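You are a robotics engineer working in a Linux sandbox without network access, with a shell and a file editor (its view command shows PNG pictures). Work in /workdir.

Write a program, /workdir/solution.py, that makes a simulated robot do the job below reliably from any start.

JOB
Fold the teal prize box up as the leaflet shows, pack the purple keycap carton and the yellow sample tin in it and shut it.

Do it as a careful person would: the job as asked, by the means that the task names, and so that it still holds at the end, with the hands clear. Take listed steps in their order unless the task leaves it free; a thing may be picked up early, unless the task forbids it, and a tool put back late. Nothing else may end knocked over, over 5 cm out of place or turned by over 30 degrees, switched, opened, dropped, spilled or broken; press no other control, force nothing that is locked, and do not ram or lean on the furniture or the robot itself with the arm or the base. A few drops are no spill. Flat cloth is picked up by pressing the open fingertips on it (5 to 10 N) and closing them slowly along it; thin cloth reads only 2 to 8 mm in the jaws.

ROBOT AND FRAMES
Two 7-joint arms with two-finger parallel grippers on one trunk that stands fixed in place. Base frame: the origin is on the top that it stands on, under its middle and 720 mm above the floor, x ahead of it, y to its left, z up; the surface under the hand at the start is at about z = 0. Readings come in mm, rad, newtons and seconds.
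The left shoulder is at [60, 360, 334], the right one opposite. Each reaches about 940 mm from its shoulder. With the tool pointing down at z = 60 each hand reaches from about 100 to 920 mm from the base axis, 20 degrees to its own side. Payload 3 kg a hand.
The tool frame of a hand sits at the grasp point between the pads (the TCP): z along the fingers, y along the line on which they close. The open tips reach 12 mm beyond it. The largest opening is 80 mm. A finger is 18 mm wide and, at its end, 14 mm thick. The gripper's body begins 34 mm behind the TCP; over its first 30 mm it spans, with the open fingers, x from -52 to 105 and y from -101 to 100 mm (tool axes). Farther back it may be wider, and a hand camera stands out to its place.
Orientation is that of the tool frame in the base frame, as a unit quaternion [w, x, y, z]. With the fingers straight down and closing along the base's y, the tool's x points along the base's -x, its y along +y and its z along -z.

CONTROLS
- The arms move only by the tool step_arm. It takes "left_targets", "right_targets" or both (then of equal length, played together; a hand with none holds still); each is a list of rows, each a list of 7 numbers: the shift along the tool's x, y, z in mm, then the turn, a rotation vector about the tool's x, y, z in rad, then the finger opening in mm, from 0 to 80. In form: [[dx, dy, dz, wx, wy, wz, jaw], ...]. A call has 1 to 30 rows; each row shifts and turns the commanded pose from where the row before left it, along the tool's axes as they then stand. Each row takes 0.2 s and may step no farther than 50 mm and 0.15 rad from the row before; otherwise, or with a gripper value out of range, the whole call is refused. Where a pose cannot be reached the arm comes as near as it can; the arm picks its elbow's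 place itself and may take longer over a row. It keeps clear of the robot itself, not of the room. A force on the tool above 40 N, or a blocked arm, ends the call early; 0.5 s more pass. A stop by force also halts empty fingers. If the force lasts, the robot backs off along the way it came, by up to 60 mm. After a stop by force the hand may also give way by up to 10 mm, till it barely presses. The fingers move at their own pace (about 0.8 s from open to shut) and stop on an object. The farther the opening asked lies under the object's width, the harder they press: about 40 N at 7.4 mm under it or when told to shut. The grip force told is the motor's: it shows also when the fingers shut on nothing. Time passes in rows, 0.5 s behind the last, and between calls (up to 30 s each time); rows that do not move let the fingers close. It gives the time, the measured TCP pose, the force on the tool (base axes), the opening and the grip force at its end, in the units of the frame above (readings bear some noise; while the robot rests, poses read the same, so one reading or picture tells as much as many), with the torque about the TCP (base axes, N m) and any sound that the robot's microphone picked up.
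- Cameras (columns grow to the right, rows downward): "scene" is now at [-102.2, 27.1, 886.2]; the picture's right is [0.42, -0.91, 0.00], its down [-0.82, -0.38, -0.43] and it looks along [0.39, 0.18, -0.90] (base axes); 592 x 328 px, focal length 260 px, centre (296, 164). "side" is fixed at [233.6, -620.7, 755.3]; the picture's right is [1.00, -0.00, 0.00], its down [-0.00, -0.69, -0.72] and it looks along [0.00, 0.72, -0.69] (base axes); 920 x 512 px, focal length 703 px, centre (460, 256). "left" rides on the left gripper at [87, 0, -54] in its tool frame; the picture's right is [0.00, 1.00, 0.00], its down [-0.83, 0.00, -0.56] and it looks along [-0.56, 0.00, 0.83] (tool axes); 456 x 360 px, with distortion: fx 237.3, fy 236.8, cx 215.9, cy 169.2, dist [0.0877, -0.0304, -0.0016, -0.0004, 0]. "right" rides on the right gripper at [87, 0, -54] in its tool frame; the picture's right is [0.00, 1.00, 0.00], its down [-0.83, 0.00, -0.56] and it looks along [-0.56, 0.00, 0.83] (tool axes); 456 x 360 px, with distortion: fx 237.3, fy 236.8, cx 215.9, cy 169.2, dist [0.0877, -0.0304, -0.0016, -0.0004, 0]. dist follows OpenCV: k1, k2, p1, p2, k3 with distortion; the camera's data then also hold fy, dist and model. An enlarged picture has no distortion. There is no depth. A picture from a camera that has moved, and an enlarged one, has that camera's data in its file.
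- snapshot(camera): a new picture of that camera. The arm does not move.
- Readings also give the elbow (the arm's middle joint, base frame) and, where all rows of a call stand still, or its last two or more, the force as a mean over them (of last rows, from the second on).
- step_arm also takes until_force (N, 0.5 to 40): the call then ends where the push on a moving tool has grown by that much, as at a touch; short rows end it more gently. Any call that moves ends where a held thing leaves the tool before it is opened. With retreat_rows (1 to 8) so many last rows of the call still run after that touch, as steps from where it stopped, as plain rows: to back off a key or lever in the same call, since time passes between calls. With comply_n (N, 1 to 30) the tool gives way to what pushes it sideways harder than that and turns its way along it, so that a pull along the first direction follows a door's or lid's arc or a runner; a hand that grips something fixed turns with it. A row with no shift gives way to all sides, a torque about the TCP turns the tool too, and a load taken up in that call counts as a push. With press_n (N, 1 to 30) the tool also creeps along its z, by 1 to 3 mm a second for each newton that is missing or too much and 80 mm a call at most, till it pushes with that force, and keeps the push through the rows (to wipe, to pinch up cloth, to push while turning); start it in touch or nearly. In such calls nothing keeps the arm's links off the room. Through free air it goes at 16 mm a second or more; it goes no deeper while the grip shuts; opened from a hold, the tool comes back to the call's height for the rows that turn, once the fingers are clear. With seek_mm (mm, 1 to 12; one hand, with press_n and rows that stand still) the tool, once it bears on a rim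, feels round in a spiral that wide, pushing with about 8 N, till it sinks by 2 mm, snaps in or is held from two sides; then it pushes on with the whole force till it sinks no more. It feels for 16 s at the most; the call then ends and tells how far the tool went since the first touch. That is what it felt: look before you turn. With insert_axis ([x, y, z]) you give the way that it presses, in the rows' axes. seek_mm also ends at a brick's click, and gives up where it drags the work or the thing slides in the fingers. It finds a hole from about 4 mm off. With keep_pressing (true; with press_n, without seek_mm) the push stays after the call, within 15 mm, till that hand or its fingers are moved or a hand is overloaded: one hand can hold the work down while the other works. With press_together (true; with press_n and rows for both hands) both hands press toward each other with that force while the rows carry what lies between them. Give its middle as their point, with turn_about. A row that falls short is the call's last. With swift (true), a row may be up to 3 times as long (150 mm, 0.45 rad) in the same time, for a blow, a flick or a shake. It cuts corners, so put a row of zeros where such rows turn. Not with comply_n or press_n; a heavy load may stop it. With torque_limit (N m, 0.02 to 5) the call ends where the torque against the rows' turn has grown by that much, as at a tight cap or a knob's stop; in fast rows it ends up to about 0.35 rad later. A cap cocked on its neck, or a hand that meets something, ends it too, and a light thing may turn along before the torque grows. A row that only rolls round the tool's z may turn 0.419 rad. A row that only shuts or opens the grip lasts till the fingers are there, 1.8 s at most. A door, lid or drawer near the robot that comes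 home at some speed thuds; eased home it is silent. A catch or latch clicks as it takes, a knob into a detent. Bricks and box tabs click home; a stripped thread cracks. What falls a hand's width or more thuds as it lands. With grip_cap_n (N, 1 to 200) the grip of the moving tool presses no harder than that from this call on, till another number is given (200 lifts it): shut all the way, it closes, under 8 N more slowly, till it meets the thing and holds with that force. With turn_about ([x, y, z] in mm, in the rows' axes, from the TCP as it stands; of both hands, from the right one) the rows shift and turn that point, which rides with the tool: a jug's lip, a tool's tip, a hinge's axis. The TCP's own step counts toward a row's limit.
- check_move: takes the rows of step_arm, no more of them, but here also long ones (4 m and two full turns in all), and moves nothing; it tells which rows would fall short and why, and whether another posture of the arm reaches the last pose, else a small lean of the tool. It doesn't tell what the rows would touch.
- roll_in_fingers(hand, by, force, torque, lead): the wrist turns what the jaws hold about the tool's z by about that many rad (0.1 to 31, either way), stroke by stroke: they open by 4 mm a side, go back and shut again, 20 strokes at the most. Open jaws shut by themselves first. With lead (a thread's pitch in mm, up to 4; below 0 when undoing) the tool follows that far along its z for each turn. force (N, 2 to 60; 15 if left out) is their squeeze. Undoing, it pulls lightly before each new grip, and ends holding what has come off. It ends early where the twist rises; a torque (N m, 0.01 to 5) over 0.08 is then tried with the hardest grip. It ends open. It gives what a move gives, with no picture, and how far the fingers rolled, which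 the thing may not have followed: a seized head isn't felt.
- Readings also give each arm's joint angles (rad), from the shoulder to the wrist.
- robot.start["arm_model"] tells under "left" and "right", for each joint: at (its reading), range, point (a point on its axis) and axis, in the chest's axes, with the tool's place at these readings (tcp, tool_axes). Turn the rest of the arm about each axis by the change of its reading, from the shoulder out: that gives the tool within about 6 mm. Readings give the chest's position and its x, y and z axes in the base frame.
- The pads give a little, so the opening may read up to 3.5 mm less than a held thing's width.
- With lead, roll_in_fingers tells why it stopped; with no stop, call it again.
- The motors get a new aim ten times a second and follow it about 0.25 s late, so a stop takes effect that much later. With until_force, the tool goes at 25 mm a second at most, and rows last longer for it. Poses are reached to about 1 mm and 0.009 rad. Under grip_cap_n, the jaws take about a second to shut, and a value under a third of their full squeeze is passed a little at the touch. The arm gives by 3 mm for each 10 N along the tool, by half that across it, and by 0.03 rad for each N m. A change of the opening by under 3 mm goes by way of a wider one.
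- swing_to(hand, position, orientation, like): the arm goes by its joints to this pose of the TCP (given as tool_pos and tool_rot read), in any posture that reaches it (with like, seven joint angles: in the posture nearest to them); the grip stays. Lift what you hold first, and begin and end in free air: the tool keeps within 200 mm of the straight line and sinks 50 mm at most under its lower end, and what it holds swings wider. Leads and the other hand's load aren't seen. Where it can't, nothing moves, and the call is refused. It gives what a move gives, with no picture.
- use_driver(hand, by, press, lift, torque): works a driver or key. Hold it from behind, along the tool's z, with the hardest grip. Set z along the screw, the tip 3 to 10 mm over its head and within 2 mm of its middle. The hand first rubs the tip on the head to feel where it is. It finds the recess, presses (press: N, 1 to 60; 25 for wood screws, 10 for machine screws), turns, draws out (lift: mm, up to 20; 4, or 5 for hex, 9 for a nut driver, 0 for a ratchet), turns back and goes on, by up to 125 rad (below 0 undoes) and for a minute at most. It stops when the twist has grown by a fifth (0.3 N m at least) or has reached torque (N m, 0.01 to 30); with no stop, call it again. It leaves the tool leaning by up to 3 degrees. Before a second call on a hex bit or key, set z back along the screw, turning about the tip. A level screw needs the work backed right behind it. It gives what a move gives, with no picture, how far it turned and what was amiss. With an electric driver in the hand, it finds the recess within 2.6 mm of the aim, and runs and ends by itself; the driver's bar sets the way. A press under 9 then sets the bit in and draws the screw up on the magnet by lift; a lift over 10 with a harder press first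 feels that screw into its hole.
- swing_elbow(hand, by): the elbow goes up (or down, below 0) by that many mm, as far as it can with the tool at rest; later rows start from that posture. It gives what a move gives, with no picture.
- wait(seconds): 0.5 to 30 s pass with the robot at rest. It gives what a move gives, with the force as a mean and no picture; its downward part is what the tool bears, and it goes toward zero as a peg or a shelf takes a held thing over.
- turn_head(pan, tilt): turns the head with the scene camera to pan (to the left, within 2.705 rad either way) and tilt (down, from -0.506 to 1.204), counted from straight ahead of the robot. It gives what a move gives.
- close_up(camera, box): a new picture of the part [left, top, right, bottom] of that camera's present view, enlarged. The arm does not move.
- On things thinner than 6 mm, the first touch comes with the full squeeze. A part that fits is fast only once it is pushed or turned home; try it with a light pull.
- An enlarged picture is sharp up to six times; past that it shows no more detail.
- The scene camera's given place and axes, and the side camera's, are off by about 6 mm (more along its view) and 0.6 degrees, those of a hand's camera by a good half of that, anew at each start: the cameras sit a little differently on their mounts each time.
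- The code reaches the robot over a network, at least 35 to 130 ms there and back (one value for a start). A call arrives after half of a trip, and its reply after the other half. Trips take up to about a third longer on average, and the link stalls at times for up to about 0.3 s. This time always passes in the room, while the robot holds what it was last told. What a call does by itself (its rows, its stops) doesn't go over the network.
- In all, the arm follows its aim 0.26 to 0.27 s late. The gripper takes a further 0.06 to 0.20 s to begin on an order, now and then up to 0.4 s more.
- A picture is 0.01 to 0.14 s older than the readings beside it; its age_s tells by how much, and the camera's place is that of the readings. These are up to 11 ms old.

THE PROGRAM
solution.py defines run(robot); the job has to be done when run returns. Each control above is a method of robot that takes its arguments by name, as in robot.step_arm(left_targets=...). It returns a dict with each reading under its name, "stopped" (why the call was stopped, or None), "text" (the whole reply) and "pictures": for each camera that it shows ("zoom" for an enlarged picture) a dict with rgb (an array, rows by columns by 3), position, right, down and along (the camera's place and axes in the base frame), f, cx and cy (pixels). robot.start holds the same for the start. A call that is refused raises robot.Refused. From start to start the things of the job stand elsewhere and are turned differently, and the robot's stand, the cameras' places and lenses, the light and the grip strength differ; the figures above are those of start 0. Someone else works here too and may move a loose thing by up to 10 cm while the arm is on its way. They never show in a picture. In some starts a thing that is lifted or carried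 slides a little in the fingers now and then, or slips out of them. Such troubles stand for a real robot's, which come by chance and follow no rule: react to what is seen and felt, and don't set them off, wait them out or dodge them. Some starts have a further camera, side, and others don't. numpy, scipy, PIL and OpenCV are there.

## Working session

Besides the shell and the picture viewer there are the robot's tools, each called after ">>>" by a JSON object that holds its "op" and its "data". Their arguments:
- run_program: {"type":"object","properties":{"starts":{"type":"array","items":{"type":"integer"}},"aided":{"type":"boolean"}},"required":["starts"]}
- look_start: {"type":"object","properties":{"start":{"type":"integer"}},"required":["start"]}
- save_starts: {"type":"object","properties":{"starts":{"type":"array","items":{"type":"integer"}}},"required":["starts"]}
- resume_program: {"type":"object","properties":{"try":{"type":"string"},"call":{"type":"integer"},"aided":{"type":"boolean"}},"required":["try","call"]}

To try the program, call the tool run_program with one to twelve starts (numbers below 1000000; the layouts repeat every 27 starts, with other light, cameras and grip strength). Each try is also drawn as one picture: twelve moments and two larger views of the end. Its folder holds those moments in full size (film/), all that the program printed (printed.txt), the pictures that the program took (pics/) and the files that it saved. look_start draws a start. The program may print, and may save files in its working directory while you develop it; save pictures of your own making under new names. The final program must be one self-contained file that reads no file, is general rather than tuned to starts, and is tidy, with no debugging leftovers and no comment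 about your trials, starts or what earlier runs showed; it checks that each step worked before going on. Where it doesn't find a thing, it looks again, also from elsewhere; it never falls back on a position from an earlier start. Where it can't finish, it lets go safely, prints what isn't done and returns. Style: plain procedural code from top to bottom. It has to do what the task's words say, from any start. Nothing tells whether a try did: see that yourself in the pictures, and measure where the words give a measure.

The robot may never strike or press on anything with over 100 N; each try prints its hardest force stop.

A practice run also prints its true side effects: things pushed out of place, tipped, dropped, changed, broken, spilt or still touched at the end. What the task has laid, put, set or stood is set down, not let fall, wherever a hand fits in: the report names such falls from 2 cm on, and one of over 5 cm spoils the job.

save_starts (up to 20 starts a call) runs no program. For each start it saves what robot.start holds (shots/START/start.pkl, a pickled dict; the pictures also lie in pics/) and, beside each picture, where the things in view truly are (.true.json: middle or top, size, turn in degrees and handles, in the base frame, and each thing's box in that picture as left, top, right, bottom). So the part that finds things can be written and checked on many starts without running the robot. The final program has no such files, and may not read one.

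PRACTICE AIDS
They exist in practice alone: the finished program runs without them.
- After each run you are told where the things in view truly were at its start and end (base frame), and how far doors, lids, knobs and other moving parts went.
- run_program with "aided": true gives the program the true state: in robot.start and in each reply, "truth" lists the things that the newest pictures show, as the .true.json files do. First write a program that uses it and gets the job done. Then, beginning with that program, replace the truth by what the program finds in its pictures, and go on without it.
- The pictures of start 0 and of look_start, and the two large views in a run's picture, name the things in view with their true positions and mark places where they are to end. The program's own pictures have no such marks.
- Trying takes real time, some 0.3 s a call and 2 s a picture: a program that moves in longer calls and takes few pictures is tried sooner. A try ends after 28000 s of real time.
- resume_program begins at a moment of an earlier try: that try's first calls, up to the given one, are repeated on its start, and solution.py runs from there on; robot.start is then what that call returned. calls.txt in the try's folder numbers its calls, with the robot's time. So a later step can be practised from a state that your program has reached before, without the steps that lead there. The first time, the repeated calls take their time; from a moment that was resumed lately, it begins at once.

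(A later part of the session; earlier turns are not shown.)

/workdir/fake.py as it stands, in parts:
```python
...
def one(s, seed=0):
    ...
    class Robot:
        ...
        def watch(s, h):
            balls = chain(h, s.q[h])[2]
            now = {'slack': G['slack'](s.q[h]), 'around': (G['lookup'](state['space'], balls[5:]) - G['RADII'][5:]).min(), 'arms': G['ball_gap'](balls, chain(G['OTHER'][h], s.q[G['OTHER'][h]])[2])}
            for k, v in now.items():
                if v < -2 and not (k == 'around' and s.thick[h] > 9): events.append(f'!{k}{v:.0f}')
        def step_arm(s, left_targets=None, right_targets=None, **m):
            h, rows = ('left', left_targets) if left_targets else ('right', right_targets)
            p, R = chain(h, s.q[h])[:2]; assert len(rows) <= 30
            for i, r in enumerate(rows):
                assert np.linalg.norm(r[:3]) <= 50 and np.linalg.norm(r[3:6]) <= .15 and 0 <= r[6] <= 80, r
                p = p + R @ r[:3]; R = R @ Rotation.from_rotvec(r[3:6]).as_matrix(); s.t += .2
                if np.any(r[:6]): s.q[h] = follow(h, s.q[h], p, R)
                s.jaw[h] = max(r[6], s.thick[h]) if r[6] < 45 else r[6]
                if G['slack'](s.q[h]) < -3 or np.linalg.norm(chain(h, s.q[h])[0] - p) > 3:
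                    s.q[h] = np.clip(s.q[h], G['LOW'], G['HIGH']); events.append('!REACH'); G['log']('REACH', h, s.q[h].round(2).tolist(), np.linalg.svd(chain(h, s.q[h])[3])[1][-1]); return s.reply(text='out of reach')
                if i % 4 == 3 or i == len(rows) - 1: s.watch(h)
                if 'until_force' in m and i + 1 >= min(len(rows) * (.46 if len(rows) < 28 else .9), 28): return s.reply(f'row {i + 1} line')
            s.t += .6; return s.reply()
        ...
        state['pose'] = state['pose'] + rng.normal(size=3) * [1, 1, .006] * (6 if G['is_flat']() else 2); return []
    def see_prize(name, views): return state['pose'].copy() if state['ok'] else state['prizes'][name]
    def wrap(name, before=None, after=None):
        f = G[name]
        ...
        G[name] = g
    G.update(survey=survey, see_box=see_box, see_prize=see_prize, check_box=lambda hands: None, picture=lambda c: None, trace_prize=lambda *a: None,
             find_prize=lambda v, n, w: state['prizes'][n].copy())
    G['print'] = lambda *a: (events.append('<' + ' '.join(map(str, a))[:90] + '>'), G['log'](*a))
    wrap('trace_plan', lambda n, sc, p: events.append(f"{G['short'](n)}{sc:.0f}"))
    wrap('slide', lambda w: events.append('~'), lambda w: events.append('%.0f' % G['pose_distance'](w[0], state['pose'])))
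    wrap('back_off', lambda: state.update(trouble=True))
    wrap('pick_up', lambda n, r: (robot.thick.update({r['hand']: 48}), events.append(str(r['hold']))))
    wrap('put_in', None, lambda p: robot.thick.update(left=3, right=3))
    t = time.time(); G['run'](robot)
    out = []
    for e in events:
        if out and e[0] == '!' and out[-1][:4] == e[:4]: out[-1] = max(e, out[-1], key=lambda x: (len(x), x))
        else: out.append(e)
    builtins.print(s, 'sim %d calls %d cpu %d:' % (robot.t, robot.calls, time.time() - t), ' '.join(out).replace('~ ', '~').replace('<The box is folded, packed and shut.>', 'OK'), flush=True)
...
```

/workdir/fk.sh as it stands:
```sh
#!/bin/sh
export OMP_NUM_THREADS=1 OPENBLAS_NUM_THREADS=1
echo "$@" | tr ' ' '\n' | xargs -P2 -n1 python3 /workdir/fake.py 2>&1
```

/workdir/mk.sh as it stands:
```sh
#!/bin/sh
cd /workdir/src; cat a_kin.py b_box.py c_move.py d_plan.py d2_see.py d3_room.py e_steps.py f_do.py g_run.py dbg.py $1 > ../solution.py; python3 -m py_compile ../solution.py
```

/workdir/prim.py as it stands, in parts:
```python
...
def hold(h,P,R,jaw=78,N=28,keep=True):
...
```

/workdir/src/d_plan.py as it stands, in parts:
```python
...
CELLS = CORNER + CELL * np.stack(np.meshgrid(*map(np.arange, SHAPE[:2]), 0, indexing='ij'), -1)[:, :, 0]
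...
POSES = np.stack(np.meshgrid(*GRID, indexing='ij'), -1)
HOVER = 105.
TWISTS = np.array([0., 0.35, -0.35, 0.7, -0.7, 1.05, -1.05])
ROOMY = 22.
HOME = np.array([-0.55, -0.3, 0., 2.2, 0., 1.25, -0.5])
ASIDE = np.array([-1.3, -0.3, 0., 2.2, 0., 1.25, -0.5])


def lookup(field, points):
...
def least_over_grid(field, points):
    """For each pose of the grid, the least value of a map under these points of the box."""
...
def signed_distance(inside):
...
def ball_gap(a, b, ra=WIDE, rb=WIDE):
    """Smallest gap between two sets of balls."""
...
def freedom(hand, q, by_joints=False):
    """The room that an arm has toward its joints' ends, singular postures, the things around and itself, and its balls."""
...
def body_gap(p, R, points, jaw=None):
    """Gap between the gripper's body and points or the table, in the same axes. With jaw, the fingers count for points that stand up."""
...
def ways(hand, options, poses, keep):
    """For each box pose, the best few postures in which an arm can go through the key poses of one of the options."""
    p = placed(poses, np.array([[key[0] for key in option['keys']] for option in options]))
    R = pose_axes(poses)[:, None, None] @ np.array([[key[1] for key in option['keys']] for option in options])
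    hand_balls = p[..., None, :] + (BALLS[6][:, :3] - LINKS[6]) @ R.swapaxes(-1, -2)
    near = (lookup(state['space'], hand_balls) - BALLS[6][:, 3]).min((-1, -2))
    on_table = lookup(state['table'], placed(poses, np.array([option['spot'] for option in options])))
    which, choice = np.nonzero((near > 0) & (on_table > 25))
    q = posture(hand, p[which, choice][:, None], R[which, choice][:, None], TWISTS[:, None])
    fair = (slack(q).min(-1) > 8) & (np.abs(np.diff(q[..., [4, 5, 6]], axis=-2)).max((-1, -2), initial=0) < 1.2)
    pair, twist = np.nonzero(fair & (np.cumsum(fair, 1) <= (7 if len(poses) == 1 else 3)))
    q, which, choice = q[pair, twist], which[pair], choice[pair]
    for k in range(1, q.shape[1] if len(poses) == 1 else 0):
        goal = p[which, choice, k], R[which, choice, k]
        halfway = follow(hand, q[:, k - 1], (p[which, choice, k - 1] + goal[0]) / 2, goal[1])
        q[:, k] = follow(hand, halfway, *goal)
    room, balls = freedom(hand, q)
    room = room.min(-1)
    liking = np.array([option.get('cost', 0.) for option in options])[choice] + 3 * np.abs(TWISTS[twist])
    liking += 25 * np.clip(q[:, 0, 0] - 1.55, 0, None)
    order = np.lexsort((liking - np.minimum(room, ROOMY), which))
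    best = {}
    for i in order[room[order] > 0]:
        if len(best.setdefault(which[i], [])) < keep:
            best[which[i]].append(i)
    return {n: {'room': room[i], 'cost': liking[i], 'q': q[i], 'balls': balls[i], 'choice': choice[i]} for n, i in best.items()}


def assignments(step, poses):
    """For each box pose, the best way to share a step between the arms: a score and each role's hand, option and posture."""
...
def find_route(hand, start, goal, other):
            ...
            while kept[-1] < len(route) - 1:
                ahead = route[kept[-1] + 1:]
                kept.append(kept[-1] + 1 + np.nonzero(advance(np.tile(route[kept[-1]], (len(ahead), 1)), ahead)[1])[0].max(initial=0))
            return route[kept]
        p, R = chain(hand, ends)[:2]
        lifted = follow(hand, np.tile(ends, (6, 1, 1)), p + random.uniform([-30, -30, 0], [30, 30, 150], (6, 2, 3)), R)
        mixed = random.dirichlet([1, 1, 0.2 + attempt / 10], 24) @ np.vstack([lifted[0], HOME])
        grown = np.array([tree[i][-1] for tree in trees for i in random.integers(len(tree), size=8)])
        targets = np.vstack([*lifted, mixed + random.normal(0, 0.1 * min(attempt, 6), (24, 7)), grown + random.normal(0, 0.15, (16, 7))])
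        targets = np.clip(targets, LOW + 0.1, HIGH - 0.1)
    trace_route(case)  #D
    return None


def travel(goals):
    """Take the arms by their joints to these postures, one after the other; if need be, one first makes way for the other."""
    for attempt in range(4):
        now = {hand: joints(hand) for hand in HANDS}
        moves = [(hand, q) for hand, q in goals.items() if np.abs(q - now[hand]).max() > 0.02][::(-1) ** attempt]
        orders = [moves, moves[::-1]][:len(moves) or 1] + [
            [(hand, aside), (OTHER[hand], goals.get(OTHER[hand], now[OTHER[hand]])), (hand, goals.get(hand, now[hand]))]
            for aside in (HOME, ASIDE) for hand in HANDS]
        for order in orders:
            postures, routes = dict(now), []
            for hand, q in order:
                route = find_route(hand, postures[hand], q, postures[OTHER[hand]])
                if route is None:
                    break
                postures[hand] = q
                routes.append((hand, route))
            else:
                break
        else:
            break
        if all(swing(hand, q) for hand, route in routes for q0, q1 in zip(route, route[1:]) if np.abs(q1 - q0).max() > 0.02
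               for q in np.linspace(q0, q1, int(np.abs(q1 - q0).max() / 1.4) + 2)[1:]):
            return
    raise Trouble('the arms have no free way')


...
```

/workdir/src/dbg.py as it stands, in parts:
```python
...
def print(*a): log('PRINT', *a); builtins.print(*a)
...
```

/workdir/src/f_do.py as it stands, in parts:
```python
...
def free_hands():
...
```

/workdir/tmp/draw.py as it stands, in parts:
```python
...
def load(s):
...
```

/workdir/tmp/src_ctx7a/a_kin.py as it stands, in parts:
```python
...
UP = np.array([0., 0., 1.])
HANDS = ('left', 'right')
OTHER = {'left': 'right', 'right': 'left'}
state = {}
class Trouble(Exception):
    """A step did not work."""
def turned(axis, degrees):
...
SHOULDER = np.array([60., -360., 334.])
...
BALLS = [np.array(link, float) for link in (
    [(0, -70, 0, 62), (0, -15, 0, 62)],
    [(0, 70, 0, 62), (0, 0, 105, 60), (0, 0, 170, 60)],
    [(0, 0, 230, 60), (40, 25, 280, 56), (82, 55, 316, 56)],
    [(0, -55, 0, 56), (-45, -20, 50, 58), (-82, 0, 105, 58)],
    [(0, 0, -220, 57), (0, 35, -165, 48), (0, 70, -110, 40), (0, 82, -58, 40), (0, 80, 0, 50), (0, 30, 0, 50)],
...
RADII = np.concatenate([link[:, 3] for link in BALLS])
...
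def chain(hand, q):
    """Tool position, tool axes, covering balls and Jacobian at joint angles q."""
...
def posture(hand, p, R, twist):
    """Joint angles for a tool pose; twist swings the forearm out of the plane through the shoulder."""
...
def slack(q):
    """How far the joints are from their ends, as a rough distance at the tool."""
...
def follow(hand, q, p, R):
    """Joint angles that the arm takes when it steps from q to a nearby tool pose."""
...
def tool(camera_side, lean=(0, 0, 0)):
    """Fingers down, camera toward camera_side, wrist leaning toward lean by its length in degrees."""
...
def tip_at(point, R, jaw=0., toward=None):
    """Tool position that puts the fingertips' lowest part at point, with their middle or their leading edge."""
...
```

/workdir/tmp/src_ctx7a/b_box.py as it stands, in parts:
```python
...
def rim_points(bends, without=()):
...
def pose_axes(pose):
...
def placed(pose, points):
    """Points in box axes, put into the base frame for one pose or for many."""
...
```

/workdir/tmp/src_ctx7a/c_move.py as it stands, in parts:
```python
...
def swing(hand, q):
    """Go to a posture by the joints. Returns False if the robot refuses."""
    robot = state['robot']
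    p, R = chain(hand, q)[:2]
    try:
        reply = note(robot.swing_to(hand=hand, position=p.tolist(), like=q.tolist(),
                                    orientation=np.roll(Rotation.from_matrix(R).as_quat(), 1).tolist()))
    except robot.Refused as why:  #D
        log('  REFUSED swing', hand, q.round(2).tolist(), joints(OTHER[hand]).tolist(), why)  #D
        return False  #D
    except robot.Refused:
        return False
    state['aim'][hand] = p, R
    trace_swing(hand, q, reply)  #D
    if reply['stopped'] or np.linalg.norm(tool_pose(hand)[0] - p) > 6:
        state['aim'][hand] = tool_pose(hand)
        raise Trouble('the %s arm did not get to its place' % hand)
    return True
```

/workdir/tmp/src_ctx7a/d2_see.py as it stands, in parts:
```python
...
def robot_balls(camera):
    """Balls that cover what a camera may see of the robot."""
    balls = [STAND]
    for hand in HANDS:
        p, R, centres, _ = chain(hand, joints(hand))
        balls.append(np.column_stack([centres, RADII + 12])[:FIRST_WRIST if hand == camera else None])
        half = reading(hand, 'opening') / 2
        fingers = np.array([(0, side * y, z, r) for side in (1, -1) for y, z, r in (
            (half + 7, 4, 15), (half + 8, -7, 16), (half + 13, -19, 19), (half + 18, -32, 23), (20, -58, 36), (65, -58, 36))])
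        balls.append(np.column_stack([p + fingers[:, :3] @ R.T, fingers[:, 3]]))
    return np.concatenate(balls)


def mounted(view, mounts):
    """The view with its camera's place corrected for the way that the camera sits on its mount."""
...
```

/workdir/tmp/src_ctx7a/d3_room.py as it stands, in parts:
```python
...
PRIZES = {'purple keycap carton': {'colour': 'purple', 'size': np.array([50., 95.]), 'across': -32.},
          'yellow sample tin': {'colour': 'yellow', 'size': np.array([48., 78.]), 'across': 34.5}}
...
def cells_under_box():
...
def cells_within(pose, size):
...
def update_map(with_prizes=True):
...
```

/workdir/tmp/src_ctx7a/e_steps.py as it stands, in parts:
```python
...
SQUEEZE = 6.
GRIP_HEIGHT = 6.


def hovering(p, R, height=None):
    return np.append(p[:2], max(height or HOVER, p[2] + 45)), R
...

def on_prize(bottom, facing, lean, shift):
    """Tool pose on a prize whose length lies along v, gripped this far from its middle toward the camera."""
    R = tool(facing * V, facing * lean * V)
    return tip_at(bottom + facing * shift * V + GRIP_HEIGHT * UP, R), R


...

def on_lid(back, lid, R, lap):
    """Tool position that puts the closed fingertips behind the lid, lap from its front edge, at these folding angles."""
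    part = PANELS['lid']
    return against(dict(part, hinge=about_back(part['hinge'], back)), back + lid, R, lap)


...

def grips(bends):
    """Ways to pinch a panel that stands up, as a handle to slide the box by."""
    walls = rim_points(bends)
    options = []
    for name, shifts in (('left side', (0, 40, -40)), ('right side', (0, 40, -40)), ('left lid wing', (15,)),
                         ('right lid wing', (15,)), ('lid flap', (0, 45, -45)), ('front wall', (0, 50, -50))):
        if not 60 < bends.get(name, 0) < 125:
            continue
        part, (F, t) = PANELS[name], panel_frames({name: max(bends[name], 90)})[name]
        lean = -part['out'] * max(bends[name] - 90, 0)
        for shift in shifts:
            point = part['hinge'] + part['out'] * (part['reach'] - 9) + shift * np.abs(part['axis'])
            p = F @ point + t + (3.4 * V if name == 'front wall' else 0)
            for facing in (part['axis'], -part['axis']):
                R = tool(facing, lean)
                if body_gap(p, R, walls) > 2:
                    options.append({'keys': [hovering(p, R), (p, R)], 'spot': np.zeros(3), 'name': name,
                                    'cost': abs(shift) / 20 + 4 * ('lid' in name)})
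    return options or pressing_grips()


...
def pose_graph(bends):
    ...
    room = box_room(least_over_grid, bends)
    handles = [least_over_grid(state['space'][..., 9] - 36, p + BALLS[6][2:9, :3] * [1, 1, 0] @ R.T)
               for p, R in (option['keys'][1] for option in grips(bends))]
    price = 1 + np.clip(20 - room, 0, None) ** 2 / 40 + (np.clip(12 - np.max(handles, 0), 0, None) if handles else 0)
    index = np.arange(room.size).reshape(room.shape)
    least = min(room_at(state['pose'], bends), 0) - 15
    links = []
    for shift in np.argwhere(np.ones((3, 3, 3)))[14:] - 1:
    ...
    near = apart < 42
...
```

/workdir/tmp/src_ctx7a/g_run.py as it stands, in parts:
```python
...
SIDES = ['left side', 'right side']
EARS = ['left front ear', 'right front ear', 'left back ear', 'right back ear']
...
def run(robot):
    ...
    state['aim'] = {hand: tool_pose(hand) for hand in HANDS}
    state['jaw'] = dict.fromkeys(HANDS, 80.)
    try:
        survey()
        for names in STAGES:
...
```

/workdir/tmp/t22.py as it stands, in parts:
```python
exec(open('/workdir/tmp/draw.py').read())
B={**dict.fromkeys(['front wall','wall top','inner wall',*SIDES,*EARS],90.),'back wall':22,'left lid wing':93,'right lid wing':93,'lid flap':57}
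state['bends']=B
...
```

View /workdir/runs/060_start25/film.png

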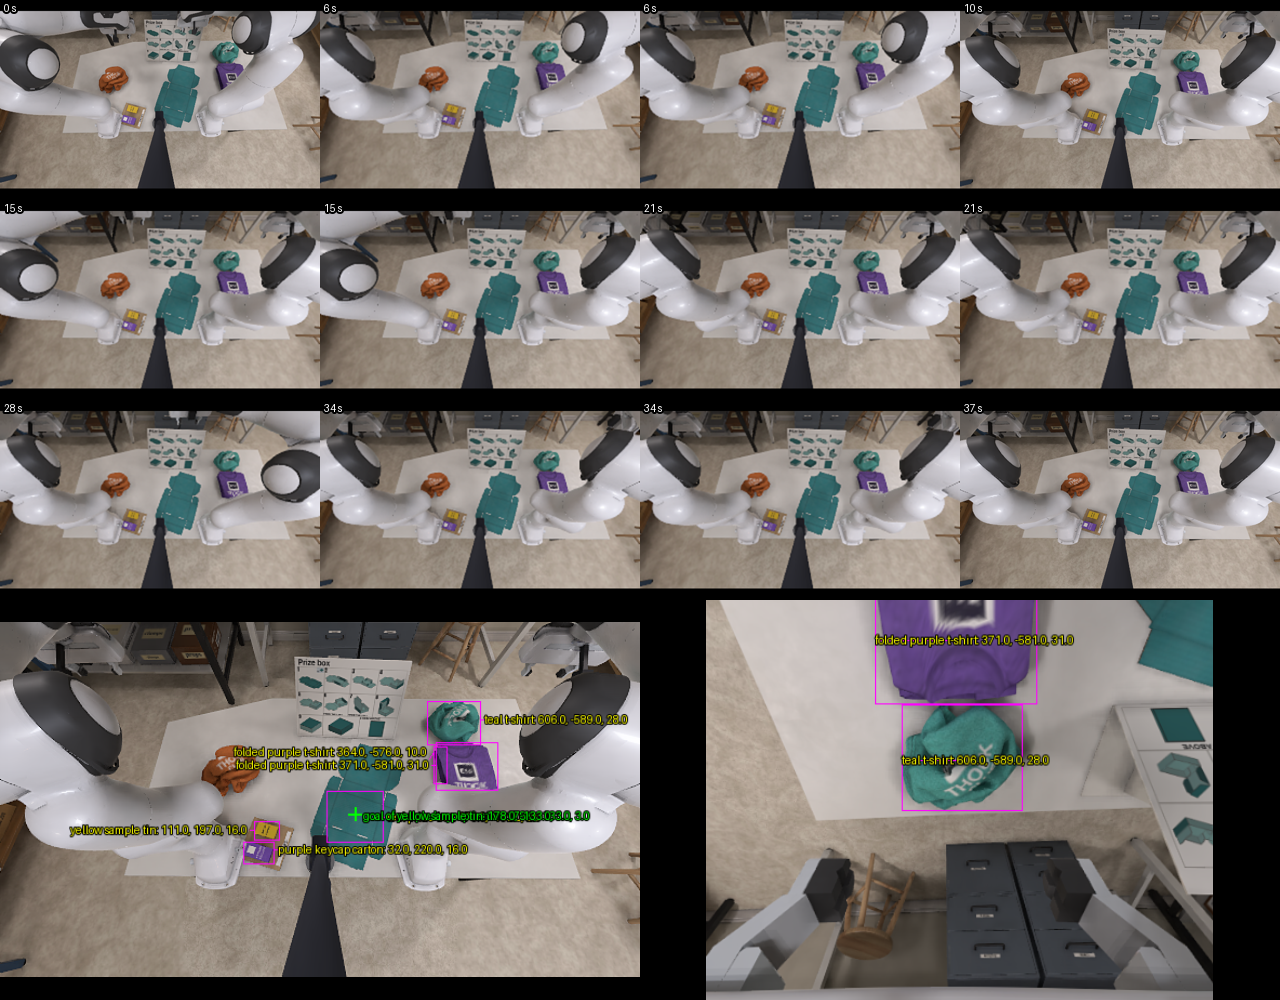

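```bash
cd /workdir && cat > tmp/t23.py <<'E'
exec(open('/workdir/tmp/draw.py').read())
B={**dict.fromkeys(['front wall','wall top','inner wall',*SIDES,*EARS],90.),'back wall':22,'left lid wing':93,'right lid wing':93,'lid flap':57}
C,T=PRIZES
TW=np.array([0,.35,-.35,.55,-.55,.7,-.7,.85,-.85,1.05,-1.05])
for s,n in ((1,C),(7,T),(16,T),(25,C),(8,C),(15,T),(12,C),(22,C),(10,C),(7,C),(5,C)):
    load(s); state['bends']=B; update_map(False); pose=state['prizes'][n]; res=[]
    for lean in (0,10,20,30,40,50):
     for skew in (0,14,-14,28,-28):
      for shift in (0,14,-14,26,-26):
        for facing in (1,-1):
         for sg in (1,-1)[:1+(lean>0)]:
          p,R=on_prize(7*UP,facing,sg*lean,shift); c=facing*shift*V; Z=turned(UP,skew); p=c+Z@(p-c); R=Z@R
          p=placed(pose,np.array([p+62*UP,p])); R=pose_axes(pose)@R
          if body_gap(p[1],R,np.array([[999,0,0.]]))<10: continue
          for hand in HANDS:
            q=posture(hand,p[None],np.array([R,R])[None],TW[:,None])
            balls,jac=chain(hand,q)[2:]
            strain=np.trace(np.linalg.inv(jac@jac.swapaxes(-1,-2)+1e-6*np.eye(6)),axis1=-1,axis2=-2)
            ar=(lookup(state['space'],balls[...,5:,:])-RADII[5:])
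            parts=np.array([slack(q),350*(strain**-.5-.025),ar.min(-1),ball_gap(balls[...,:5,:],balls[...,15:,:],RADII[:5],RADII[15:]),(balls[...,5:21,2]-RADII[5:21]).min(-1)-55,ball_gap(balls,chain(OTHER[hand],ASIDE)[2])]).min(-1)
            sc=parts.min(0); k=sc.argmax()
            res.append((sc[k],hand,sg*lean,shift,skew,facing,TW[k],parts[:,k].round().tolist(),int(ar[k].min(0).argmin()+5)))
    res.sort(key=lambda r:-r[0]); print(s,n)
    for sk in (0,14,28):
        r=[r for r in res if abs(r[4])==sk][0]; print('   %.0f'%r[0],*r[1:])
E
OMP_NUM_THREADS=1 python3 tmp/t23.py
```

```text
1 purple keycap carton
   8 left -10 26 0 -1 -0.85 [17.0, 10.0, 8.0, 50.0, 109.0, 400.0] 26
   11 left -10 26 -14 -1 -0.85 [19.0, 11.0, 18.0, 52.0, 109.0, 395.0] 26
   20 left -20 26 -28 -1 0.0 [20.0, 31.0, 20.0, 122.0, 101.0, 497.0] 26
7 yellow sample tin
   1 left -50 -26 0 -1 -0.85 [59.0, 36.0, 1.0, 108.0, 20.0, 418.0] 26
   22 left -50 -26 14 -1 -0.85 [79.0, 37.0, 22.0, 102.0, 30.0, 383.0] 26
   26 left -50 -14 28 -1 -0.55 [68.0, 28.0, 26.0, 91.0, 46.0, 339.0] 23
16 yellow sample tin
   4 right -40 -14 0 1 0.55 [9.0, 42.0, 4.0, 364.0, 69.0, 87.0] 29
   8 left -40 0 -14 1 -0.7 [10.0, 14.0, 8.0, 44.0, 69.0, 308.0] 27
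   14 left -50 14 -28 1 0.85 [48.0, 33.0, 14.0, 40.0, 46.0, 407.0] 27
25 purple keycap carton
   6 right 0 26 0 1 0.7 [203.0, 40.0, 6.0, 263.0, 110.0, 51.0] 29
   5 left 30 26 -14 1 0.7 [12.0, 14.0, 11.0, 5.0, 88.0, 321.0] 19
   20 left -50 -26 -28 -1 -0.85 [68.0, 36.0, 20.0, 95.0, 29.0, 331.0] 26
8 purple keycap carton
   10 right -10 26 0 -1 -0.7 [175.0, 43.0, 10.0, 319.0, 109.0, 46.0] 11
   15 right -10 26 14 -1 -0.7 [164.0, 44.0, 15.0, 320.0, 109.0, 49.0] 27
   21 right -10 26 28 -1 -0.7 [156.0, 44.0, 21.0, 319.0, 109.0, 54.0] 27
15 yellow sample tin
   15 right -10 0 0 1 0.55 [218.0, 40.0, 15.0, 272.0, 109.0, 38.0] 19
   16 left 30 -26 -14 1 -0.85 [18.0, 27.0, 16.0, 53.0, 84.0, 327.0] 19
   17 left -40 14 -28 -1 -0.85 [45.0, 32.0, 17.0, 88.0, 51.0, 339.0] 26
12 purple keycap carton
   23 left -40 0 0 1 0.7 [39.0, 28.0, 23.0, 34.0, 69.0, 259.0] 20
   31 left -50 14 14 1 0.85 [53.0, 34.0, 31.0, 45.0, 46.0, 271.0] 27
   18 right -50 0 28 1 -0.35 [97.0, 38.0, 18.0, 220.0, 46.0, 133.0] 23
22 purple keycap carton
   19 left -20 14 0 -1 -0.85 [48.0, 22.0, 19.0, 88.0, 101.0, 460.0] 26
   33 left -40 -26 14 -1 -0.85 [118.0, 35.0, 33.0, 169.0, 69.0, 487.0] 26
   42 left -50 -26 28 -1 0.7 [68.0, 42.0, 50.0, 131.0, 46.0, 487.0] 26
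10 purple keycap carton
   17 left -30 -26 0 1 0.7 [31.0, 21.0, 17.0, 23.0, 88.0, 265.0] 21
   26 left -50 0 14 1 0.55 [57.0, 27.0, 26.0, 70.0, 46.0, 242.0] 20
   25 left -50 14 28 1 0.85 [50.0, 33.0, 25.0, 42.0, 46.0, 281.0] 27
7 purple keycap carton
   22 right -40 26 0 1 -0.55 [210.0, 46.0, 22.0, 331.0, 69.0, 56.0] 26
   27 right 30 -26 14 -1 -0.35 [205.0, 46.0, 27.0, 329.0, 88.0, 35.0] 23
   29 right -50 -26 -28 1 -0.7 [195.0, 45.0, 29.0, 321.0, 46.0, 72.0] 26
5 purple keycap carton
   24 right -10 26 0 -1 0.7 [174.0, 43.0, 24.0, 255.0, 109.0, 42.0] 15
   25 left -50 26 14 1 0.55 [53.0, 25.0, 25.0, 66.0, 46.0, 246.0] 20
   28 left -50 26 28 1 0.85 [59.0, 34.0, 28.0, 54.0, 46.0, 267.0] 27
```

```bash
cd /workdir && python3 - <<'E'
p='src/d_plan.py'; s=open(p).read()
s=s.replace("HOME = np.array([-0.55, -0.3, 0., 2.2, 0., 1.25, -0.5])\nASIDE = np.array([-1.3, -0.3, 0., 2.2, 0., 1.25, -0.5])\n","HOME = np.array([-1.15, -0.3, 0., 2.2, 0., 1.25, -0.5])\n")
s=s.replace("""            [(hand, aside), (OTHER[hand], goals.get(OTHER[hand], now[OTHER[hand]])), (hand, goals.get(hand, now[hand]))]
            for aside in (HOME, ASIDE) for hand in HANDS]""","""            [(hand, HOME), (OTHER[hand], goals.get(OTHER[hand], now[OTHER[hand]])), (hand, goals.get(hand, now[hand]))]
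            for hand in HANDS]""")
s=s.replace("TWISTS = np.array([0., 0.35, -0.35, 0.7, -0.7, 1.05, -1.05])","TWISTS = np.array([0., 0.35, -0.35, 0.7, -0.7, 0.87, -0.87, 1.05, -1.05])")
s=s.replace("(7 if len(poses) == 1 else 3)","(9 if len(poses) == 1 else 3)")
open(p,'w').write(s)

p='src/e_steps.py'; s=open(p).read()
a=s.index('def on_prize'); b=s.index('def on_lid')
s=s[:a]+'''def on_prize(bottom, facing, lean, shift, skew):
    """Tool pose on a prize whose length lies along v, gripped this far from its middle toward the camera."""
    R = turned(UP, skew) @ tool(facing * V, facing * lean * V)
    return tip_at(bottom + facing * shift * V + GRIP_HEIGHT * UP, R), R


def best_pick(name, holds, least):
    """The best way for a hand to take a prize with one of these holds, if it scores enough."""
    pose = state['prizes'][name]
    tops = np.vstack([CELLS[cells_within(other, PRIZES[each]['size'])] + 24 * UP for each, other in state['prizes'].items()])
    options = []
    for lean, shift, skew in holds:
        for facing in (1, -1):
            p, R = on_prize(7 * UP, facing, lean, shift, skew)
            if body_gap(placed(pose, p), pose_axes(pose) @ R, tops) > 8:
                options.append({'keys': [(p + 62 * UP, R), (p, R)], 'spot': np.zeros(3), 'hold': (lean, shift, skew),
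                                'jaw': 80 if skew else 70, 'cost': abs(lean) / 2.5 + abs(shift) / 6 + abs(skew) / 2})
    update_map(with_prizes=False)
    score, plan = assignments({'worker': options}, pose[None])[0]
    update_map()
    return plan['worker'] if score > least else None


def box_places(name, hold):
    walls = rim_points(state['bends'])
    poses = [on_prize(np.array([PRIZES[name]['across'], 0, 3.]), facing, *hold) for facing in (1, -1)]
    return [{'keys': [(p + 105 * UP, R), (p, R)], 'spot': np.zeros(3)} for p, R in poses
            if not hold[2] and min(body_gap(p + lift * UP, R, walls) for lift in (10, 25, 40)) > 0]


def table_places(name, hold):
    spots = POSES[::2, ::2, ::4].reshape(-1, 3) - state['pose'] * UP
    flat = spots * [1, 1, 0]
    room = np.min([lookup(state['ground'], flat), lookup(state['table'], flat), lookup(state['space'], flat + 150 * UP) - 90,
                   lookup(signed_distance(cells_under_box()), flat) - 15], 0)
    spots[:, :2] = ((flat - state['pose'] * [1, 1, 0]) @ pose_axes(state['pose']))[:, :2]
    cost = np.linalg.norm((flat - state['prizes'][name])[:, :2], axis=1) / 60 + np.clip(90 - room, 0, None)
    p, R = on_prize(np.zeros(3), 1, *hold)
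    return [{'keys': [(placed(spots[i], p + 105 * UP), pose_axes(spots[i]) @ R), (placed(spots[i], p), pose_axes(spots[i]) @ R)],
             'spot': np.zeros(3), 'cost': cost[i] - cost.min()} for i in np.argsort(cost)[:150]]


def put_step(name):
    """Putting a prize into the box. If no grip that suits the box gets at it, it is first put on a free spot of the table."""
    pick = state['held'] or best_pick(name, [hold for hold in HOLDS if box_places(name, hold)], 5) or best_pick(name, HOLDS, -50)
    if not pick:
        raise Trouble('no hand can get at the %s' % name)
    return {'worker': box_places(name, pick['hold']) or table_places(name, pick['hold']), 'hands': (pick['hand'],), 'pick': pick}


'''+s[b:]
s=s.replace("GRIP_HEIGHT = 6.\n","GRIP_HEIGHT = 6.\nHOLDS = [(lean, shift, skew) for lean in (0, 10, -10, 20, -20, 30, -30, -38, -45) for shift in (0, 14, -14, 26, -26)\n         for skew in (0, 13, -13, 26, -26)]\n")
s=s.replace("""            for facing in (part['axis'], -part['axis']):
                R = tool(facing, lean)
                if body_gap(p, R, walls) > 2:
                    options.append({'keys': [hovering(p, R), (p, R)], 'spot': np.zeros(3), 'name': name,
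                                    'cost': abs(shift) / 20 + 4 * ('lid' in name)})""","""            for facing, tilt in [(sign * part['axis'], tilt) for sign in (1, -1) for tilt in tilts]:
                R = tool(facing, lean) @ turned(V, tilt)
                if body_gap(p, R, walls) > 2:
                    options.append({'keys': [hovering(p, R), (p, R)], 'spot': np.zeros(3), 'name': name,
                                    'cost': abs(shift) / 20 + abs(tilt) / 4 + 4 * ('lid' in name)})""")
s=s.replace("def grips(bends):","def grips(bends, tilts=(0, 24, -24)):")
s=s.replace("""    handles = [least_over_grid(state['space'][..., 9] - 36, p + BALLS[6][2:9, :3] * [1, 1, 0] @ R.T)
               for p, R in (option['keys'][1] for option in grips(bends))]
    price = 1 + np.clip(20 - room, 0, None) ** 2 / 40 + (np.clip(12 - np.max(handles, 0), 0, None) if handles else 0)
""","""    reach = (np.hypot(CELLS[..., 0] - SHOULDER[0], np.abs(CELLS[..., 1]) + SHOULDER[1]) - 200) / 5
    handles = [np.minimum(least_over_grid(state['space'][..., 9] - 36, p + BALLS[6][2:9, :3] * [1, 1, 0] @ R.T),
                          least_over_grid(reach, p[None])) for p, R in (option['keys'][1] for option in grips(bends, (0,)))]
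    price = 1 + np.clip(20 - room, 0, None) ** 2 / 40 + np.clip(12 - np.max(handles, 0), 0, None)
""")
open(p,'w').write(s)

p='src/d2_see.py'; s=open(p).read()
s=s.replace("""        balls.append(np.column_stack([p + fingers[:, :3] @ R.T, fingers[:, 3]]))
""","""        balls.append(np.column_stack([p + fingers[:, :3] @ R.T, fingers[:, 3]]))
        if hand not in free_hands():
            grip, axes = state['held']['keys'][1]
            balls.append([(*(p + R @ axes.T @ ([0, v, 15] - grip)), 34) for v in (-40, -20, 0, 20, 40)])
""")
open(p,'w').write(s)
E
./mk.sh; (timeout 575 ./fk.sh 1 7 6 16 25 8 10 12)
```

```text
7 sim 1099 calls 574 cpu 99: LS7 ~176 RS17 LBE18 RBE12 ~139 LFE20 RFE15 FW13 ~180 BW17 ~632 RLW17 ~85 LF21 ~38 LLW14 ~77 PKC21 (10, 14, 0) YST22 (30, 26, 26) ~211 L16 !around-10 OK
1 sim 1002 calls 527 cpu 115: ~179 RS10 <right side: the arms have no free way> RS5 <right side: the arms have no free way> RS12 ~289 LS21 RBE21 LBE10 ~159 RFE21 LFE15 FW10 BW21 ~264 LF21 LLW19 RLW14 PKC21 (-10, 14, -26) YST21 (-10, 0, 0) ~278 L21 OK
6 sim 1100 calls 579 cpu 51: ~194 ~80 LS17 ~593 RS13 ~340 RBE21 !slack-2 RFE19 ~456 LBE19 LFE13 FW10 ~134 BW21 ~286 LLW18 ~269 LF19 ~354 RLW13 ~530 PKC22 (0, 0, 0) YST22 (0, 0, 0) ~254 L22 OK
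16 sim 960 calls 512 cpu 58: LS13 ~135 RS20 RBE20 ~203 LBE20 RFE20 !arms-11 LFE19 FW20 BW11 !around-46 ~348 RLW21 LLW18 ~112 LF21 ~96 PKC22 (0, 14, 0) YST21 (-45, 0, -13) ~334 L21 OK
8 sim 1272 calls 659 cpu 84: ~195 RS17 ~515 LS21 LFE14 LBE16 ~404 RFE22 RBE20 ~101 FW20 ~89 BW22 !REACH <back wall: the left hand was stopped or fell short> BW20 ~190 LF19 RLW17 !REACH <right lid wing: the left hand was stopped or fell short> LLW15 ~191 RLW26 ~98 PKC21 (-10, 26, 0) ~221 YST22 (0, 0, 0) ~155 L19 OK
25 sim 1089 calls 569 cpu 108: ~190 LS16 ~396 RS22 LFE20 RBE14 LBE12 ~325 RFE20 ~78 FW20 ~50 BW22 LLW18 ~235 RLW21 LF21 PKC22 (-38, -26, -26) ~93 YST22 (0, 26, 0) ~530 L21 OK
10 sim 1099 calls 582 cpu 92: ~166 ~165 LS18 ~173 RS21 ~196 LFE21 RFE21 LBE22 ~87 RBE20 ~81 FW20 BW21 LF11 ~300 RLW21 ~54 LLW22 PKC16 (20, 14, 0) ~144 YST22 (0, 26, 0) ~401 L21 OK
12 sim 443 calls 226 cpu 100: ~139 RS21 LS18 ~535 LFE21 RBE20 LBE20 RFE13 <right front ear: the arms have no free way> RFE13 <Not finished, since the arms have no free way. Not done: right front ear, front wall, back>
```

```bash
cd /workdir && grep -hE "NOROUTE|REACH|PRINT" tmp/fake/log1.txt tmp/fake/log12.txt tmp/fake/log8.txt | cut -c1-220; grep -B12 "REACH" tmp/fake/log8.txt | grep -v "^    >" | cut -c1-200 | head -40; grep -A16 "PLAN back wall" tmp/fake/log16.txt | cut -c1-220
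```

```text
NOROUTE right [[-1.15, -0.3, 0.0, 2.2, 0.0, 1.25, -0.5], [-0.25, -1.15, 1.79, 2.23, 1.07, 1.13, -1.6], [1.04, 0.15, -0.0, 2.6, 0.0, 0.4, -2.78]]
NOROUTE right [[-1.15, -0.3, 0.0, 2.2, 0.0, 1.25, -0.5], [-0.25, -1.15, 1.79, 2.23, 1.07, 1.13, -1.6], [-1.15, -0.3, 0.0, 2.2, 0.0, 1.25, -0.5]]
NOROUTE right [[-1.15, -0.3, 0.0, 2.2, 0.0, 1.25, -0.5], [-0.25, -1.15, 1.79, 2.23, 1.07, 1.13, -1.6], [-1.15, -0.3, 0.0, 2.2, 0.0, 1.25, -0.5]]
NOROUTE right [[-1.15, -0.3, 0.0, 2.2, 0.0, 1.25, -0.5], [-0.25, -1.15, 1.79, 2.23, 1.07, 1.13, -1.6], [1.04, 0.15, -0.0, 2.6, 0.0, 0.4, -2.78]]
NOROUTE right [[-1.15, -0.3, 0.0, 2.2, 0.0, 1.25, -0.5], [-0.24, -1.14, 1.8, 2.25, 1.06, 1.11, 1.53], [1.04, 0.15, 0.0, 2.59, -0.0, 0.4, -2.77]]
NOROUTE right [[-1.15, -0.3, 0.0, 2.2, 0.0, 1.25, -0.5], [-0.24, -1.14, 1.8, 2.25, 1.06, 1.11, 1.53], [-1.15, -0.3, 0.0, 2.2, 0.0, 1.25, -0.5]]
NOROUTE left [[-1.15, -0.3, 0.0, 2.2, 0.0, 1.25, -0.5], [1.04, 0.15, 0.0, 2.59, -0.0, 0.4, -2.77], [-0.24, -1.14, 1.8, 2.25, 1.06, 1.11, 1.53]]
NOROUTE right [[-1.15, -0.3, 0.0, 2.2, 0.0, 1.25, -0.5], [-0.24, -1.14, 1.8, 2.25, 1.06, 1.11, 1.53], [1.04, 0.15, 0.0, 2.59, -0.0, 0.4, -2.77]]
NOROUTE left [[-1.15, -0.3, 0.0, 2.2, 0.0, 1.25, -0.5], [-0.32, -1.52, 1.73, 2.14, 1.1, 1.24, 1.32], [1.28, 0.37, -0.3, 2.24, -0.0, 0.6, -2.64]]
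NOROUTE right [[-1.15, -0.3, 0.0, 2.2, 0.0, 1.25, -0.5], [1.28, 0.37, -0.3, 2.24, -0.0, 0.6, -2.64], [-0.32, -1.52, 1.73, 2.14, 1.1, 1.24, 1.32]]
NOROUTE left [[-1.15, -0.3, 0.0, 2.2, 0.0, 1.25, -0.5], [-0.32, -1.52, 1.73, 2.14, 1.1, 1.24, 1.32], [1.28, 0.37, -0.3, 2.24, -0.0, 0.6, -2.64]]
NOROUTE left [[-1.15, -0.3, 0.0, 2.2, 0.0, 1.25, -0.5], [-0.32, -1.52, 1.73, 2.14, 1.1, 1.24, 1.32], [-1.15, -0.3, 0.0, 2.2, 0.0, 1.25, -0.5]]
NOROUTE left [[-1.15, -0.3, 0.0, 2.2, 0.0, 1.25, -0.5], [-0.33, -1.52, 1.73, 2.13, 1.1, 1.25, 1.32], [1.28, 0.37, -0.3, 2.24, -0.0, 0.6, -2.65]]
NOROUTE right [[-1.15, -0.3, 0.0, 2.2, 0.0, 1.25, -0.5], [1.28, 0.37, -0.3, 2.24, -0.0, 0.6, -2.65], [-0.33, -1.52, 1.73, 2.13, 1.1, 1.25, 1.32]]
NOROUTE left [[-0.33, -1.52, 1.73, 2.13, 1.1, 1.25, 1.32], [-1.15, -0.3, 0.0, 2.2, 0.0, 1.25, -0.5], [1.35, 0.38, -0.36, 2.24, 0.05, 0.6, -2.68]]
NOROUTE right [[1.35, 0.38, -0.36, 2.24, 0.05, 0.6, -2.68], [-1.15, -0.3, 0.0, 2.2, 0.0, 1.25, -0.5], [-0.33, -1.52, 1.73, 2.13, 1.1, 1.25, 1.32]]
NOROUTE left [[-0.33, -1.52, 1.73, 2.13, 1.1, 1.25, 1.32], [-1.15, -0.3, 0.0, 2.2, 0.0, 1.25, -0.5], [1.35, 0.38, -0.36, 2.24, 0.05, 0.6, -2.68]]
NOROUTE right [[1.35, 0.38, -0.36, 2.24, 0.05, 0.6, -2.68], [-1.15, -0.3, 0.0, 2.2, 0.0, 1.25, -0.5], [-0.33, -1.52, 1.73, 2.13, 1.1, 1.25, 1.32]]
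NOROUTE right [[-1.15, -0.3, 0.0, 2.2, 0.0, 1.25, -0.5], [1.34, -0.1, -0.0, 2.95, -0.0, 0.29, -0.76], [0.97, 0.92, 0.15, 1.27, 0.0, 0.96, 0.02]]
NOROUTE right [[1.34, -0.1, -0.0, 2.95, 0.0, 0.29, -0.76], [-1.15, -0.3, 0.0, 2.2, 0.0, 1.25, -0.5], [0.96, 0.92, 0.16, 1.27, -0.01, 0.96, 0.02]]
REACH left [-0.19, 0.8, 1.17, 2.12, 2.16, -0.1, -3.14] 0.099522047556392
REACH left [0.21, 0.18, 0.92, 2.73, -1.15, 0.38, 1.69] 0.061644336089640775
PLAN back wall 22 t 620.6000000000073 [ 301.1 -159.6    0.2] {'worker': ('left', array([  0., 130.,   0.]), array([0. , 0.9, 0.4]), array([ 0. ,  0.4, -0.9]))}
  t623 l swing dq 0.00 e [0. 0. 0.] 
  t626 l swing dq 0.00 e [0. 0. 0.] 
  t628 l swing dq 0.00 e [0. 0. 0.] 
  t631 l swing dq 0.00 e [0. 0. 0.] 
  t631 l [ 89.5 -42.  105. ] e [ 0. -0. -0.] F [0. 0. 0.] j 44.0  
  t632 l [ 89.5 -52.1  68.8] e [-0.  0.  0.] F [0. 0. 0.] j 44.0  
  t634 l [ 89.5 -42.   47. ] e [-0.  0.  0.] F [0. 0. 0.] j 44.0  
  t635 l [ 89.5 -42.   47. ] e [-0.  0.  0.] F [0. 0. 0.] j 3  
  t638 l [ 89.5  22.9 116.5] e [-0.  0. -0.] F [0. 0. 0.] j 3  
REACH left [-0.19, 0.8, 1.17, 2.12, 2.16, -0.1, -3.14] 0.099522047556392
--
  t821 r [135.8 215.5  17.4] e [-0. -0.  0.] F [0. 0. 0.] j 3  
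  t824 r [108.6 215.5  35.1] e [ 0. -0. -0.] F [0. 0. 0.] j 3  
  t828 r [ 60.2 215.5  21.5] e [-0. -0.  0.] F [0. 0. 0.] j 3  
  t835 r [106.7 215.5  38.4] e [-0. -0.  0.] F [0. 0. 0.] j 3  
  t836 r [106.7 215.5  78.4] e [-0.  0. -0.] F [0. 0. 0.] j 3  
  t837 r [106.7 215.5 152.5] e [-0.  0. -0.] F [0. 0. 0.] j 3  
  t838 r [143.1 215.5 152.5] e [-0.  0. -0.] F [0. 0. 0.] j 3  
  t840 l [-75.1 185.6 118.1] e [ 0.1 -0.  -0.2] F [0. 0. 0.] j 76.0  
REACH left [0.21, 0.18, 0.92, 2.73, -1.15, 0.38, 1.69] 0.061644336089640775
PLAN back wall 11 t 492.0999999999946 [ 279.2 -180.6  188.6] {'worker': ('right', array([  0., 130.,   0.]), array([0. , 0.8, 0.6]), array([ 0. ,  0.6, -0.8]))}
  t495 r swing dq 0.00 e [0. 0. 0.] 
  t497 r swing dq 0.00 e [0. 0. 0.] 
  t500 r swing dq 0.00 e [0. 0. 0.] 
  t500 r [-89.5 -42.  105. ] e [-0. -0. -0.] F [0. 0. 0.] j 44.0  
  t501 r [-89.5 -57.4  65.4] e [0. 0. 0.] F [0. 0. 0.] j 44.0  
  t503 r [-89.5 -42.   47. ] e [0. 0. 0.] F [0. 0. 0.] j 44.0  
  t504 r [-89.5 -42.   47. ] e [0. 0. 0.] F [0. 0. 0.] j 3  
    > pinched  
  t507 r [-89.5  22.9 116.5] e [-0.  0. -0.] F [0. 0. 0.] j 3  
    > 44  
  t510 r [-89.5 119.9 120.8] e [-0.  0. -0.] F [0. 0. 0.] j 3  
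    > 89  
  t512 r [-89.5  15.  112.5] e [-0.  0. -0.] F [0. 0. 0.] j 3  
    > 40  
  t515 r [-89.5 -42.   47. ] e [-0.  0. -0.] F [0. 0. 0.] j 3  
    > 0  
```

```bash
cd /workdir && python3 - <<'E'
p='fake.py'; s=open(p).read()
s=s.replace("events.append(f'!{k}{v:.0f}')","events.append(f'!{k}{v:.0f}'); G['log']('EVENT', k, round(v), h, s.q[h].round(2).tolist(), (G['lookup'](state['space'], balls[5:]) - G['RADII'][5:]).argmin() + 5)")
s=s.replace("G['log']('REACH', h,","G['log']('REACH', h, i, chain(h, s.q[h])[0] - p, q0.round(2).tolist(),")
s=s.replace("                if np.any(r[:6]): s.q[h]","                q0 = s.q[h]\n                if np.any(r[:6]): s.q[h]")
s=s.replace("""    def see_prize(name, views): return state['pose'].copy() if state['ok'] else state['prizes'][name]
""","""    def see_prize(name, views): return state.pop('down', state['prizes'][name])
    def put(plan):
        p, R = G['on_box'](*plan['worker']['keys'][1]); g, A = state['held']['keys'][1]; M = R @ A.T; c = p - M @ g
        state['down'] = np.array([c[0], c[1], np.arctan2(M[1, 0], M[0, 0])])
""")
s=s.replace("wrap('put_in', None,","wrap('put_in', put,")
open(p,'w').write(s)

p='src/d_plan.py'; s=open(p).read()
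old=s[s.index("    for k in range(1, q.shape[1] if len(poses) == 1 else 0):"):s.index("    liking = ")]
new='''    p, R, room = p[which, choice], R[which, choice], np.full(len(q), 99.)
    for k in range(1, q.shape[1] if len(poses) == 1 and len(q) else 0):
        q[:, k], turn = q[:, k - 1], Rotation.from_matrix(R[:, k] @ R[:, k - 1].swapaxes(1, 2)).as_rotvec()
        for part in (0.25, 0.5, 0.75, 1):
            goal = p[:, k - 1] + part * (p[:, k] - p[:, k - 1])
            q[:, k] = follow(hand, q[:, k], goal, Rotation.from_rotvec(part * turn).as_matrix() @ R[:, k - 1])
            room = np.minimum(room, freedom(hand, q[:, k])[0])
    at_keys, balls = freedom(hand, q)
    room = np.minimum(room, at_keys.min(-1))
'''
s=s.replace(old,new)
s=s.replace("liking += 25 * np.clip(q[:, 0, 0] - 1.55, 0, None)","liking += 25 * (np.clip(q[:, 0, 0] - 1.55, 0, None) + np.clip(-0.6 - q[:, 0, 1], 0, None))")
s=s.replace("targets = np.vstack([*lifted, mixed","targets = np.vstack([*lifted, *state['passed'][hand][-6:], mixed")
s=s.replace("targets = np.vstack([*lifted, *state['passed'][hand][-6:], mixed + random.normal(0, 0.1 * min(attempt, 6), (24, 7)), grown + random.normal(0, 0.15, (16, 7))])","targets = np.vstack([*lifted, *state['passed'][hand][-6:], mixed + random.normal(0, 0.1 * min(attempt, 6), (24, 7)),\n                             grown + random.normal(0, 0.15, (16, 7))])")
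open(p,'w').write(s)
p='src/c_move.py'; s=open(p).read()
s=s.replace("""    state['aim'][hand] = p, R
    trace_swing""","""    state['aim'][hand] = p, R
    state['passed'][hand].append(q)
    trace_swing""")
open(p,'w').write(s)
p='src/g_run.py'; s=open(p).read()
s=s.replace("    state['jaw'] = dict.fromkeys(HANDS, 80.)\n","    state['jaw'] = dict.fromkeys(HANDS, 80.)\n    state['passed'] = {hand: [] for hand in HANDS}\n")
open(p,'w').write(s)
E
./mk.sh; (timeout 575 ./fk.sh 8 16 12 7 1 25);  grep -hE "NOROUTE|REACH|EVENT" tmp/fake/log{8,16,12,7,1,25}.txt | cut -c1-220
```

```text
16 sim 998 calls 529 cpu 75: LS10 ~135 RS20 RBE20 ~213 LBE19 LFE18 RFE13 FW20 BW14 ~466 LLW21 LF20 ~242 RLW20 PKC22 (0, 14, 0) YST21 (-45, 0, -13) YST20 (0, 0, 0) ~435 L20 OK
8 sim 1138 calls 589 cpu 91: ~195 RS19 ~508 LS21 LFE20 LBE18 ~391 RFE21 RBE20 ~572 FW20 BW21 ~508 LF19 LLW14 ~164 RLW21 ~126 PKC21 (-10, 26, 0) ~187 YST22 (0, 0, 0) ~177 L16 OK
12 sim 1086 calls 572 cpu 110: ~139 RS21 LS18 ~421 LFE21 RBE20 RFE19 ~109 LBE20 ~106 FW21 ~201 BW21 ~585 LF21 LLW20 ~172 RLW21 ~124 PKC21 (-10, 26, 0) YST22 (10, 26, 0) ~262 L21 OK
1 sim 1115 calls 590 cpu 98: ~179 ~86 RS20 ~181 LS21 RBE21 ~54 RFE19 LBE13 LFE13 ~429 FW20 ~270 BW22 RLW14 ~143 LF22 ~311 LLW21 PKC21 (-10, 14, -26) PKC22 (0, 0, 0) YST18 (-10, 0, 0) ~358 L20 OK
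7 sim 1177 calls 622 cpu 200: ~144 LS12 ~66 RS21 LBE15 RBE12 ~140 LFE20 RFE18 FW11 ~185 BW17 ~294 ~74 LLW21 LF14 ~79 RLW18 !arms-6 ~75 PKC22 (10, 14, 0) YST22 (-38, -26, 26) <yellow sample tin: the arms have no free way> YST23 (-38, -26, 26) <yellow sample tin: the arms have no free way> YST19 (-38, -26, 26) ~94 YST27 (0, 0, 0) ~453 ~83 L16 OK
25 sim 1212 calls 633 cpu 110: ~190 LS11 ~395 RS19 LFE20 RFE13 ~41 LBE16 ~253 RBE21 ~392 FW21 ~159 BW22 ~561 LF21 LLW18 ~148 RLW21 PKC22 (-45, -26, -26) ~64 PKC23 (0, 0, 0) ~57 YST22 (0, 26, 0) ~245 L18 OK
NOROUTE right [[-1.15, -0.3, 0.0, 2.2, 0.0, 1.25, -0.5], [-0.9, -0.32, 2.08, 2.54, -0.0, 0.89, -0.59], [0.49, 1.14, 0.92, 1.28, -0.78, 1.15, 0.01]]
NOROUTE right [[-0.89, -0.33, 2.07, 2.54, 0.01, 0.89, -0.6], [-1.15, -0.3, 0.0, 2.2, 0.0, 1.25, -0.5], [0.49, 1.14, 0.92, 1.28, -0.78, 1.15, 0.01]]
EVENT arms -6 left [1.3, -0.1, -0.06, 2.74, -0.01, 0.5, 0.38] 15
NOROUTE left [[-1.15, -0.3, 0.0, 2.2, 0.0, 1.25, -0.5], [0.37, 0.73, 1.5, 2.85, -0.88, 1.31, 0.5], [-1.15, -0.3, 0.0, 2.2, 0.0, 1.25, -0.5]]
NOROUTE left [[-1.15, -0.3, 0.0, 2.2, 0.0, 1.25, -0.5], [0.37, 0.73, 1.5, 2.85, -0.88, 1.31, 0.5], [-1.15, -0.3, 0.0, 2.2, 0.0, 1.25, -0.5]]
NOROUTE left [[-1.15, -0.3, 0.0, 2.2, 0.0, 1.25, -0.5], [0.37, 0.73, 1.5, 2.85, -0.88, 1.31, 0.5], [-1.15, -0.3, 0.0, 2.2, 0.0, 1.25, -0.5]]
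NOROUTE left [[-1.15, -0.3, 0.0, 2.2, 0.0, 1.25, -0.5], [0.37, 0.73, 1.5, 2.85, -0.88, 1.31, 0.5], [-1.15, -0.3, 0.0, 2.2, 0.0, 1.25, -0.5]]
NOROUTE left [[-1.15, -0.3, 0.0, 2.2, 0.0, 1.25, -0.5], [0.37, 0.73, 1.5, 2.85, -0.88, 1.31, 0.5], [-1.15, -0.3, 0.0, 2.2, 0.0, 1.25, -0.5]]
NOROUTE left [[-1.15, -0.3, 0.0, 2.2, 0.0, 1.25, -0.5], [0.37, 0.73, 1.5, 2.85, -0.88, 1.31, 0.5], [-1.15, -0.3, 0.0, 2.2, 0.0, 1.25, -0.5]]
NOROUTE left [[-1.15, -0.3, 0.0, 2.2, 0.0, 1.25, -0.5], [0.37, 0.73, 1.5, 2.85, -0.88, 1.31, 0.5], [-1.15, -0.3, 0.0, 2.2, 0.0, 1.25, -0.5]]
NOROUTE left [[-1.15, -0.3, 0.0, 2.2, 0.0, 1.25, -0.5], [0.37, 0.73, 1.5, 2.85, -0.88, 1.31, 0.5], [-1.15, -0.3, 0.0, 2.2, 0.0, 1.25, -0.5]]
NOROUTE right [[-1.15, -0.3, 0.0, 2.2, 0.0, 1.25, -0.5], [0.33, 0.36, 0.36, 2.23, 0.0, 0.8, 0.51], [1.38, 0.39, -0.01, 2.16, 0.0, 0.71, 1.55]]
NOROUTE right [[0.32, 0.37, 0.37, 2.23, -0.0, 0.8, 0.51], [-1.15, -0.3, 0.0, 2.2, 0.0, 1.25, -0.5], [1.28, 0.39, 0.1, 2.16, -0.06, 0.71, 1.59]]
```

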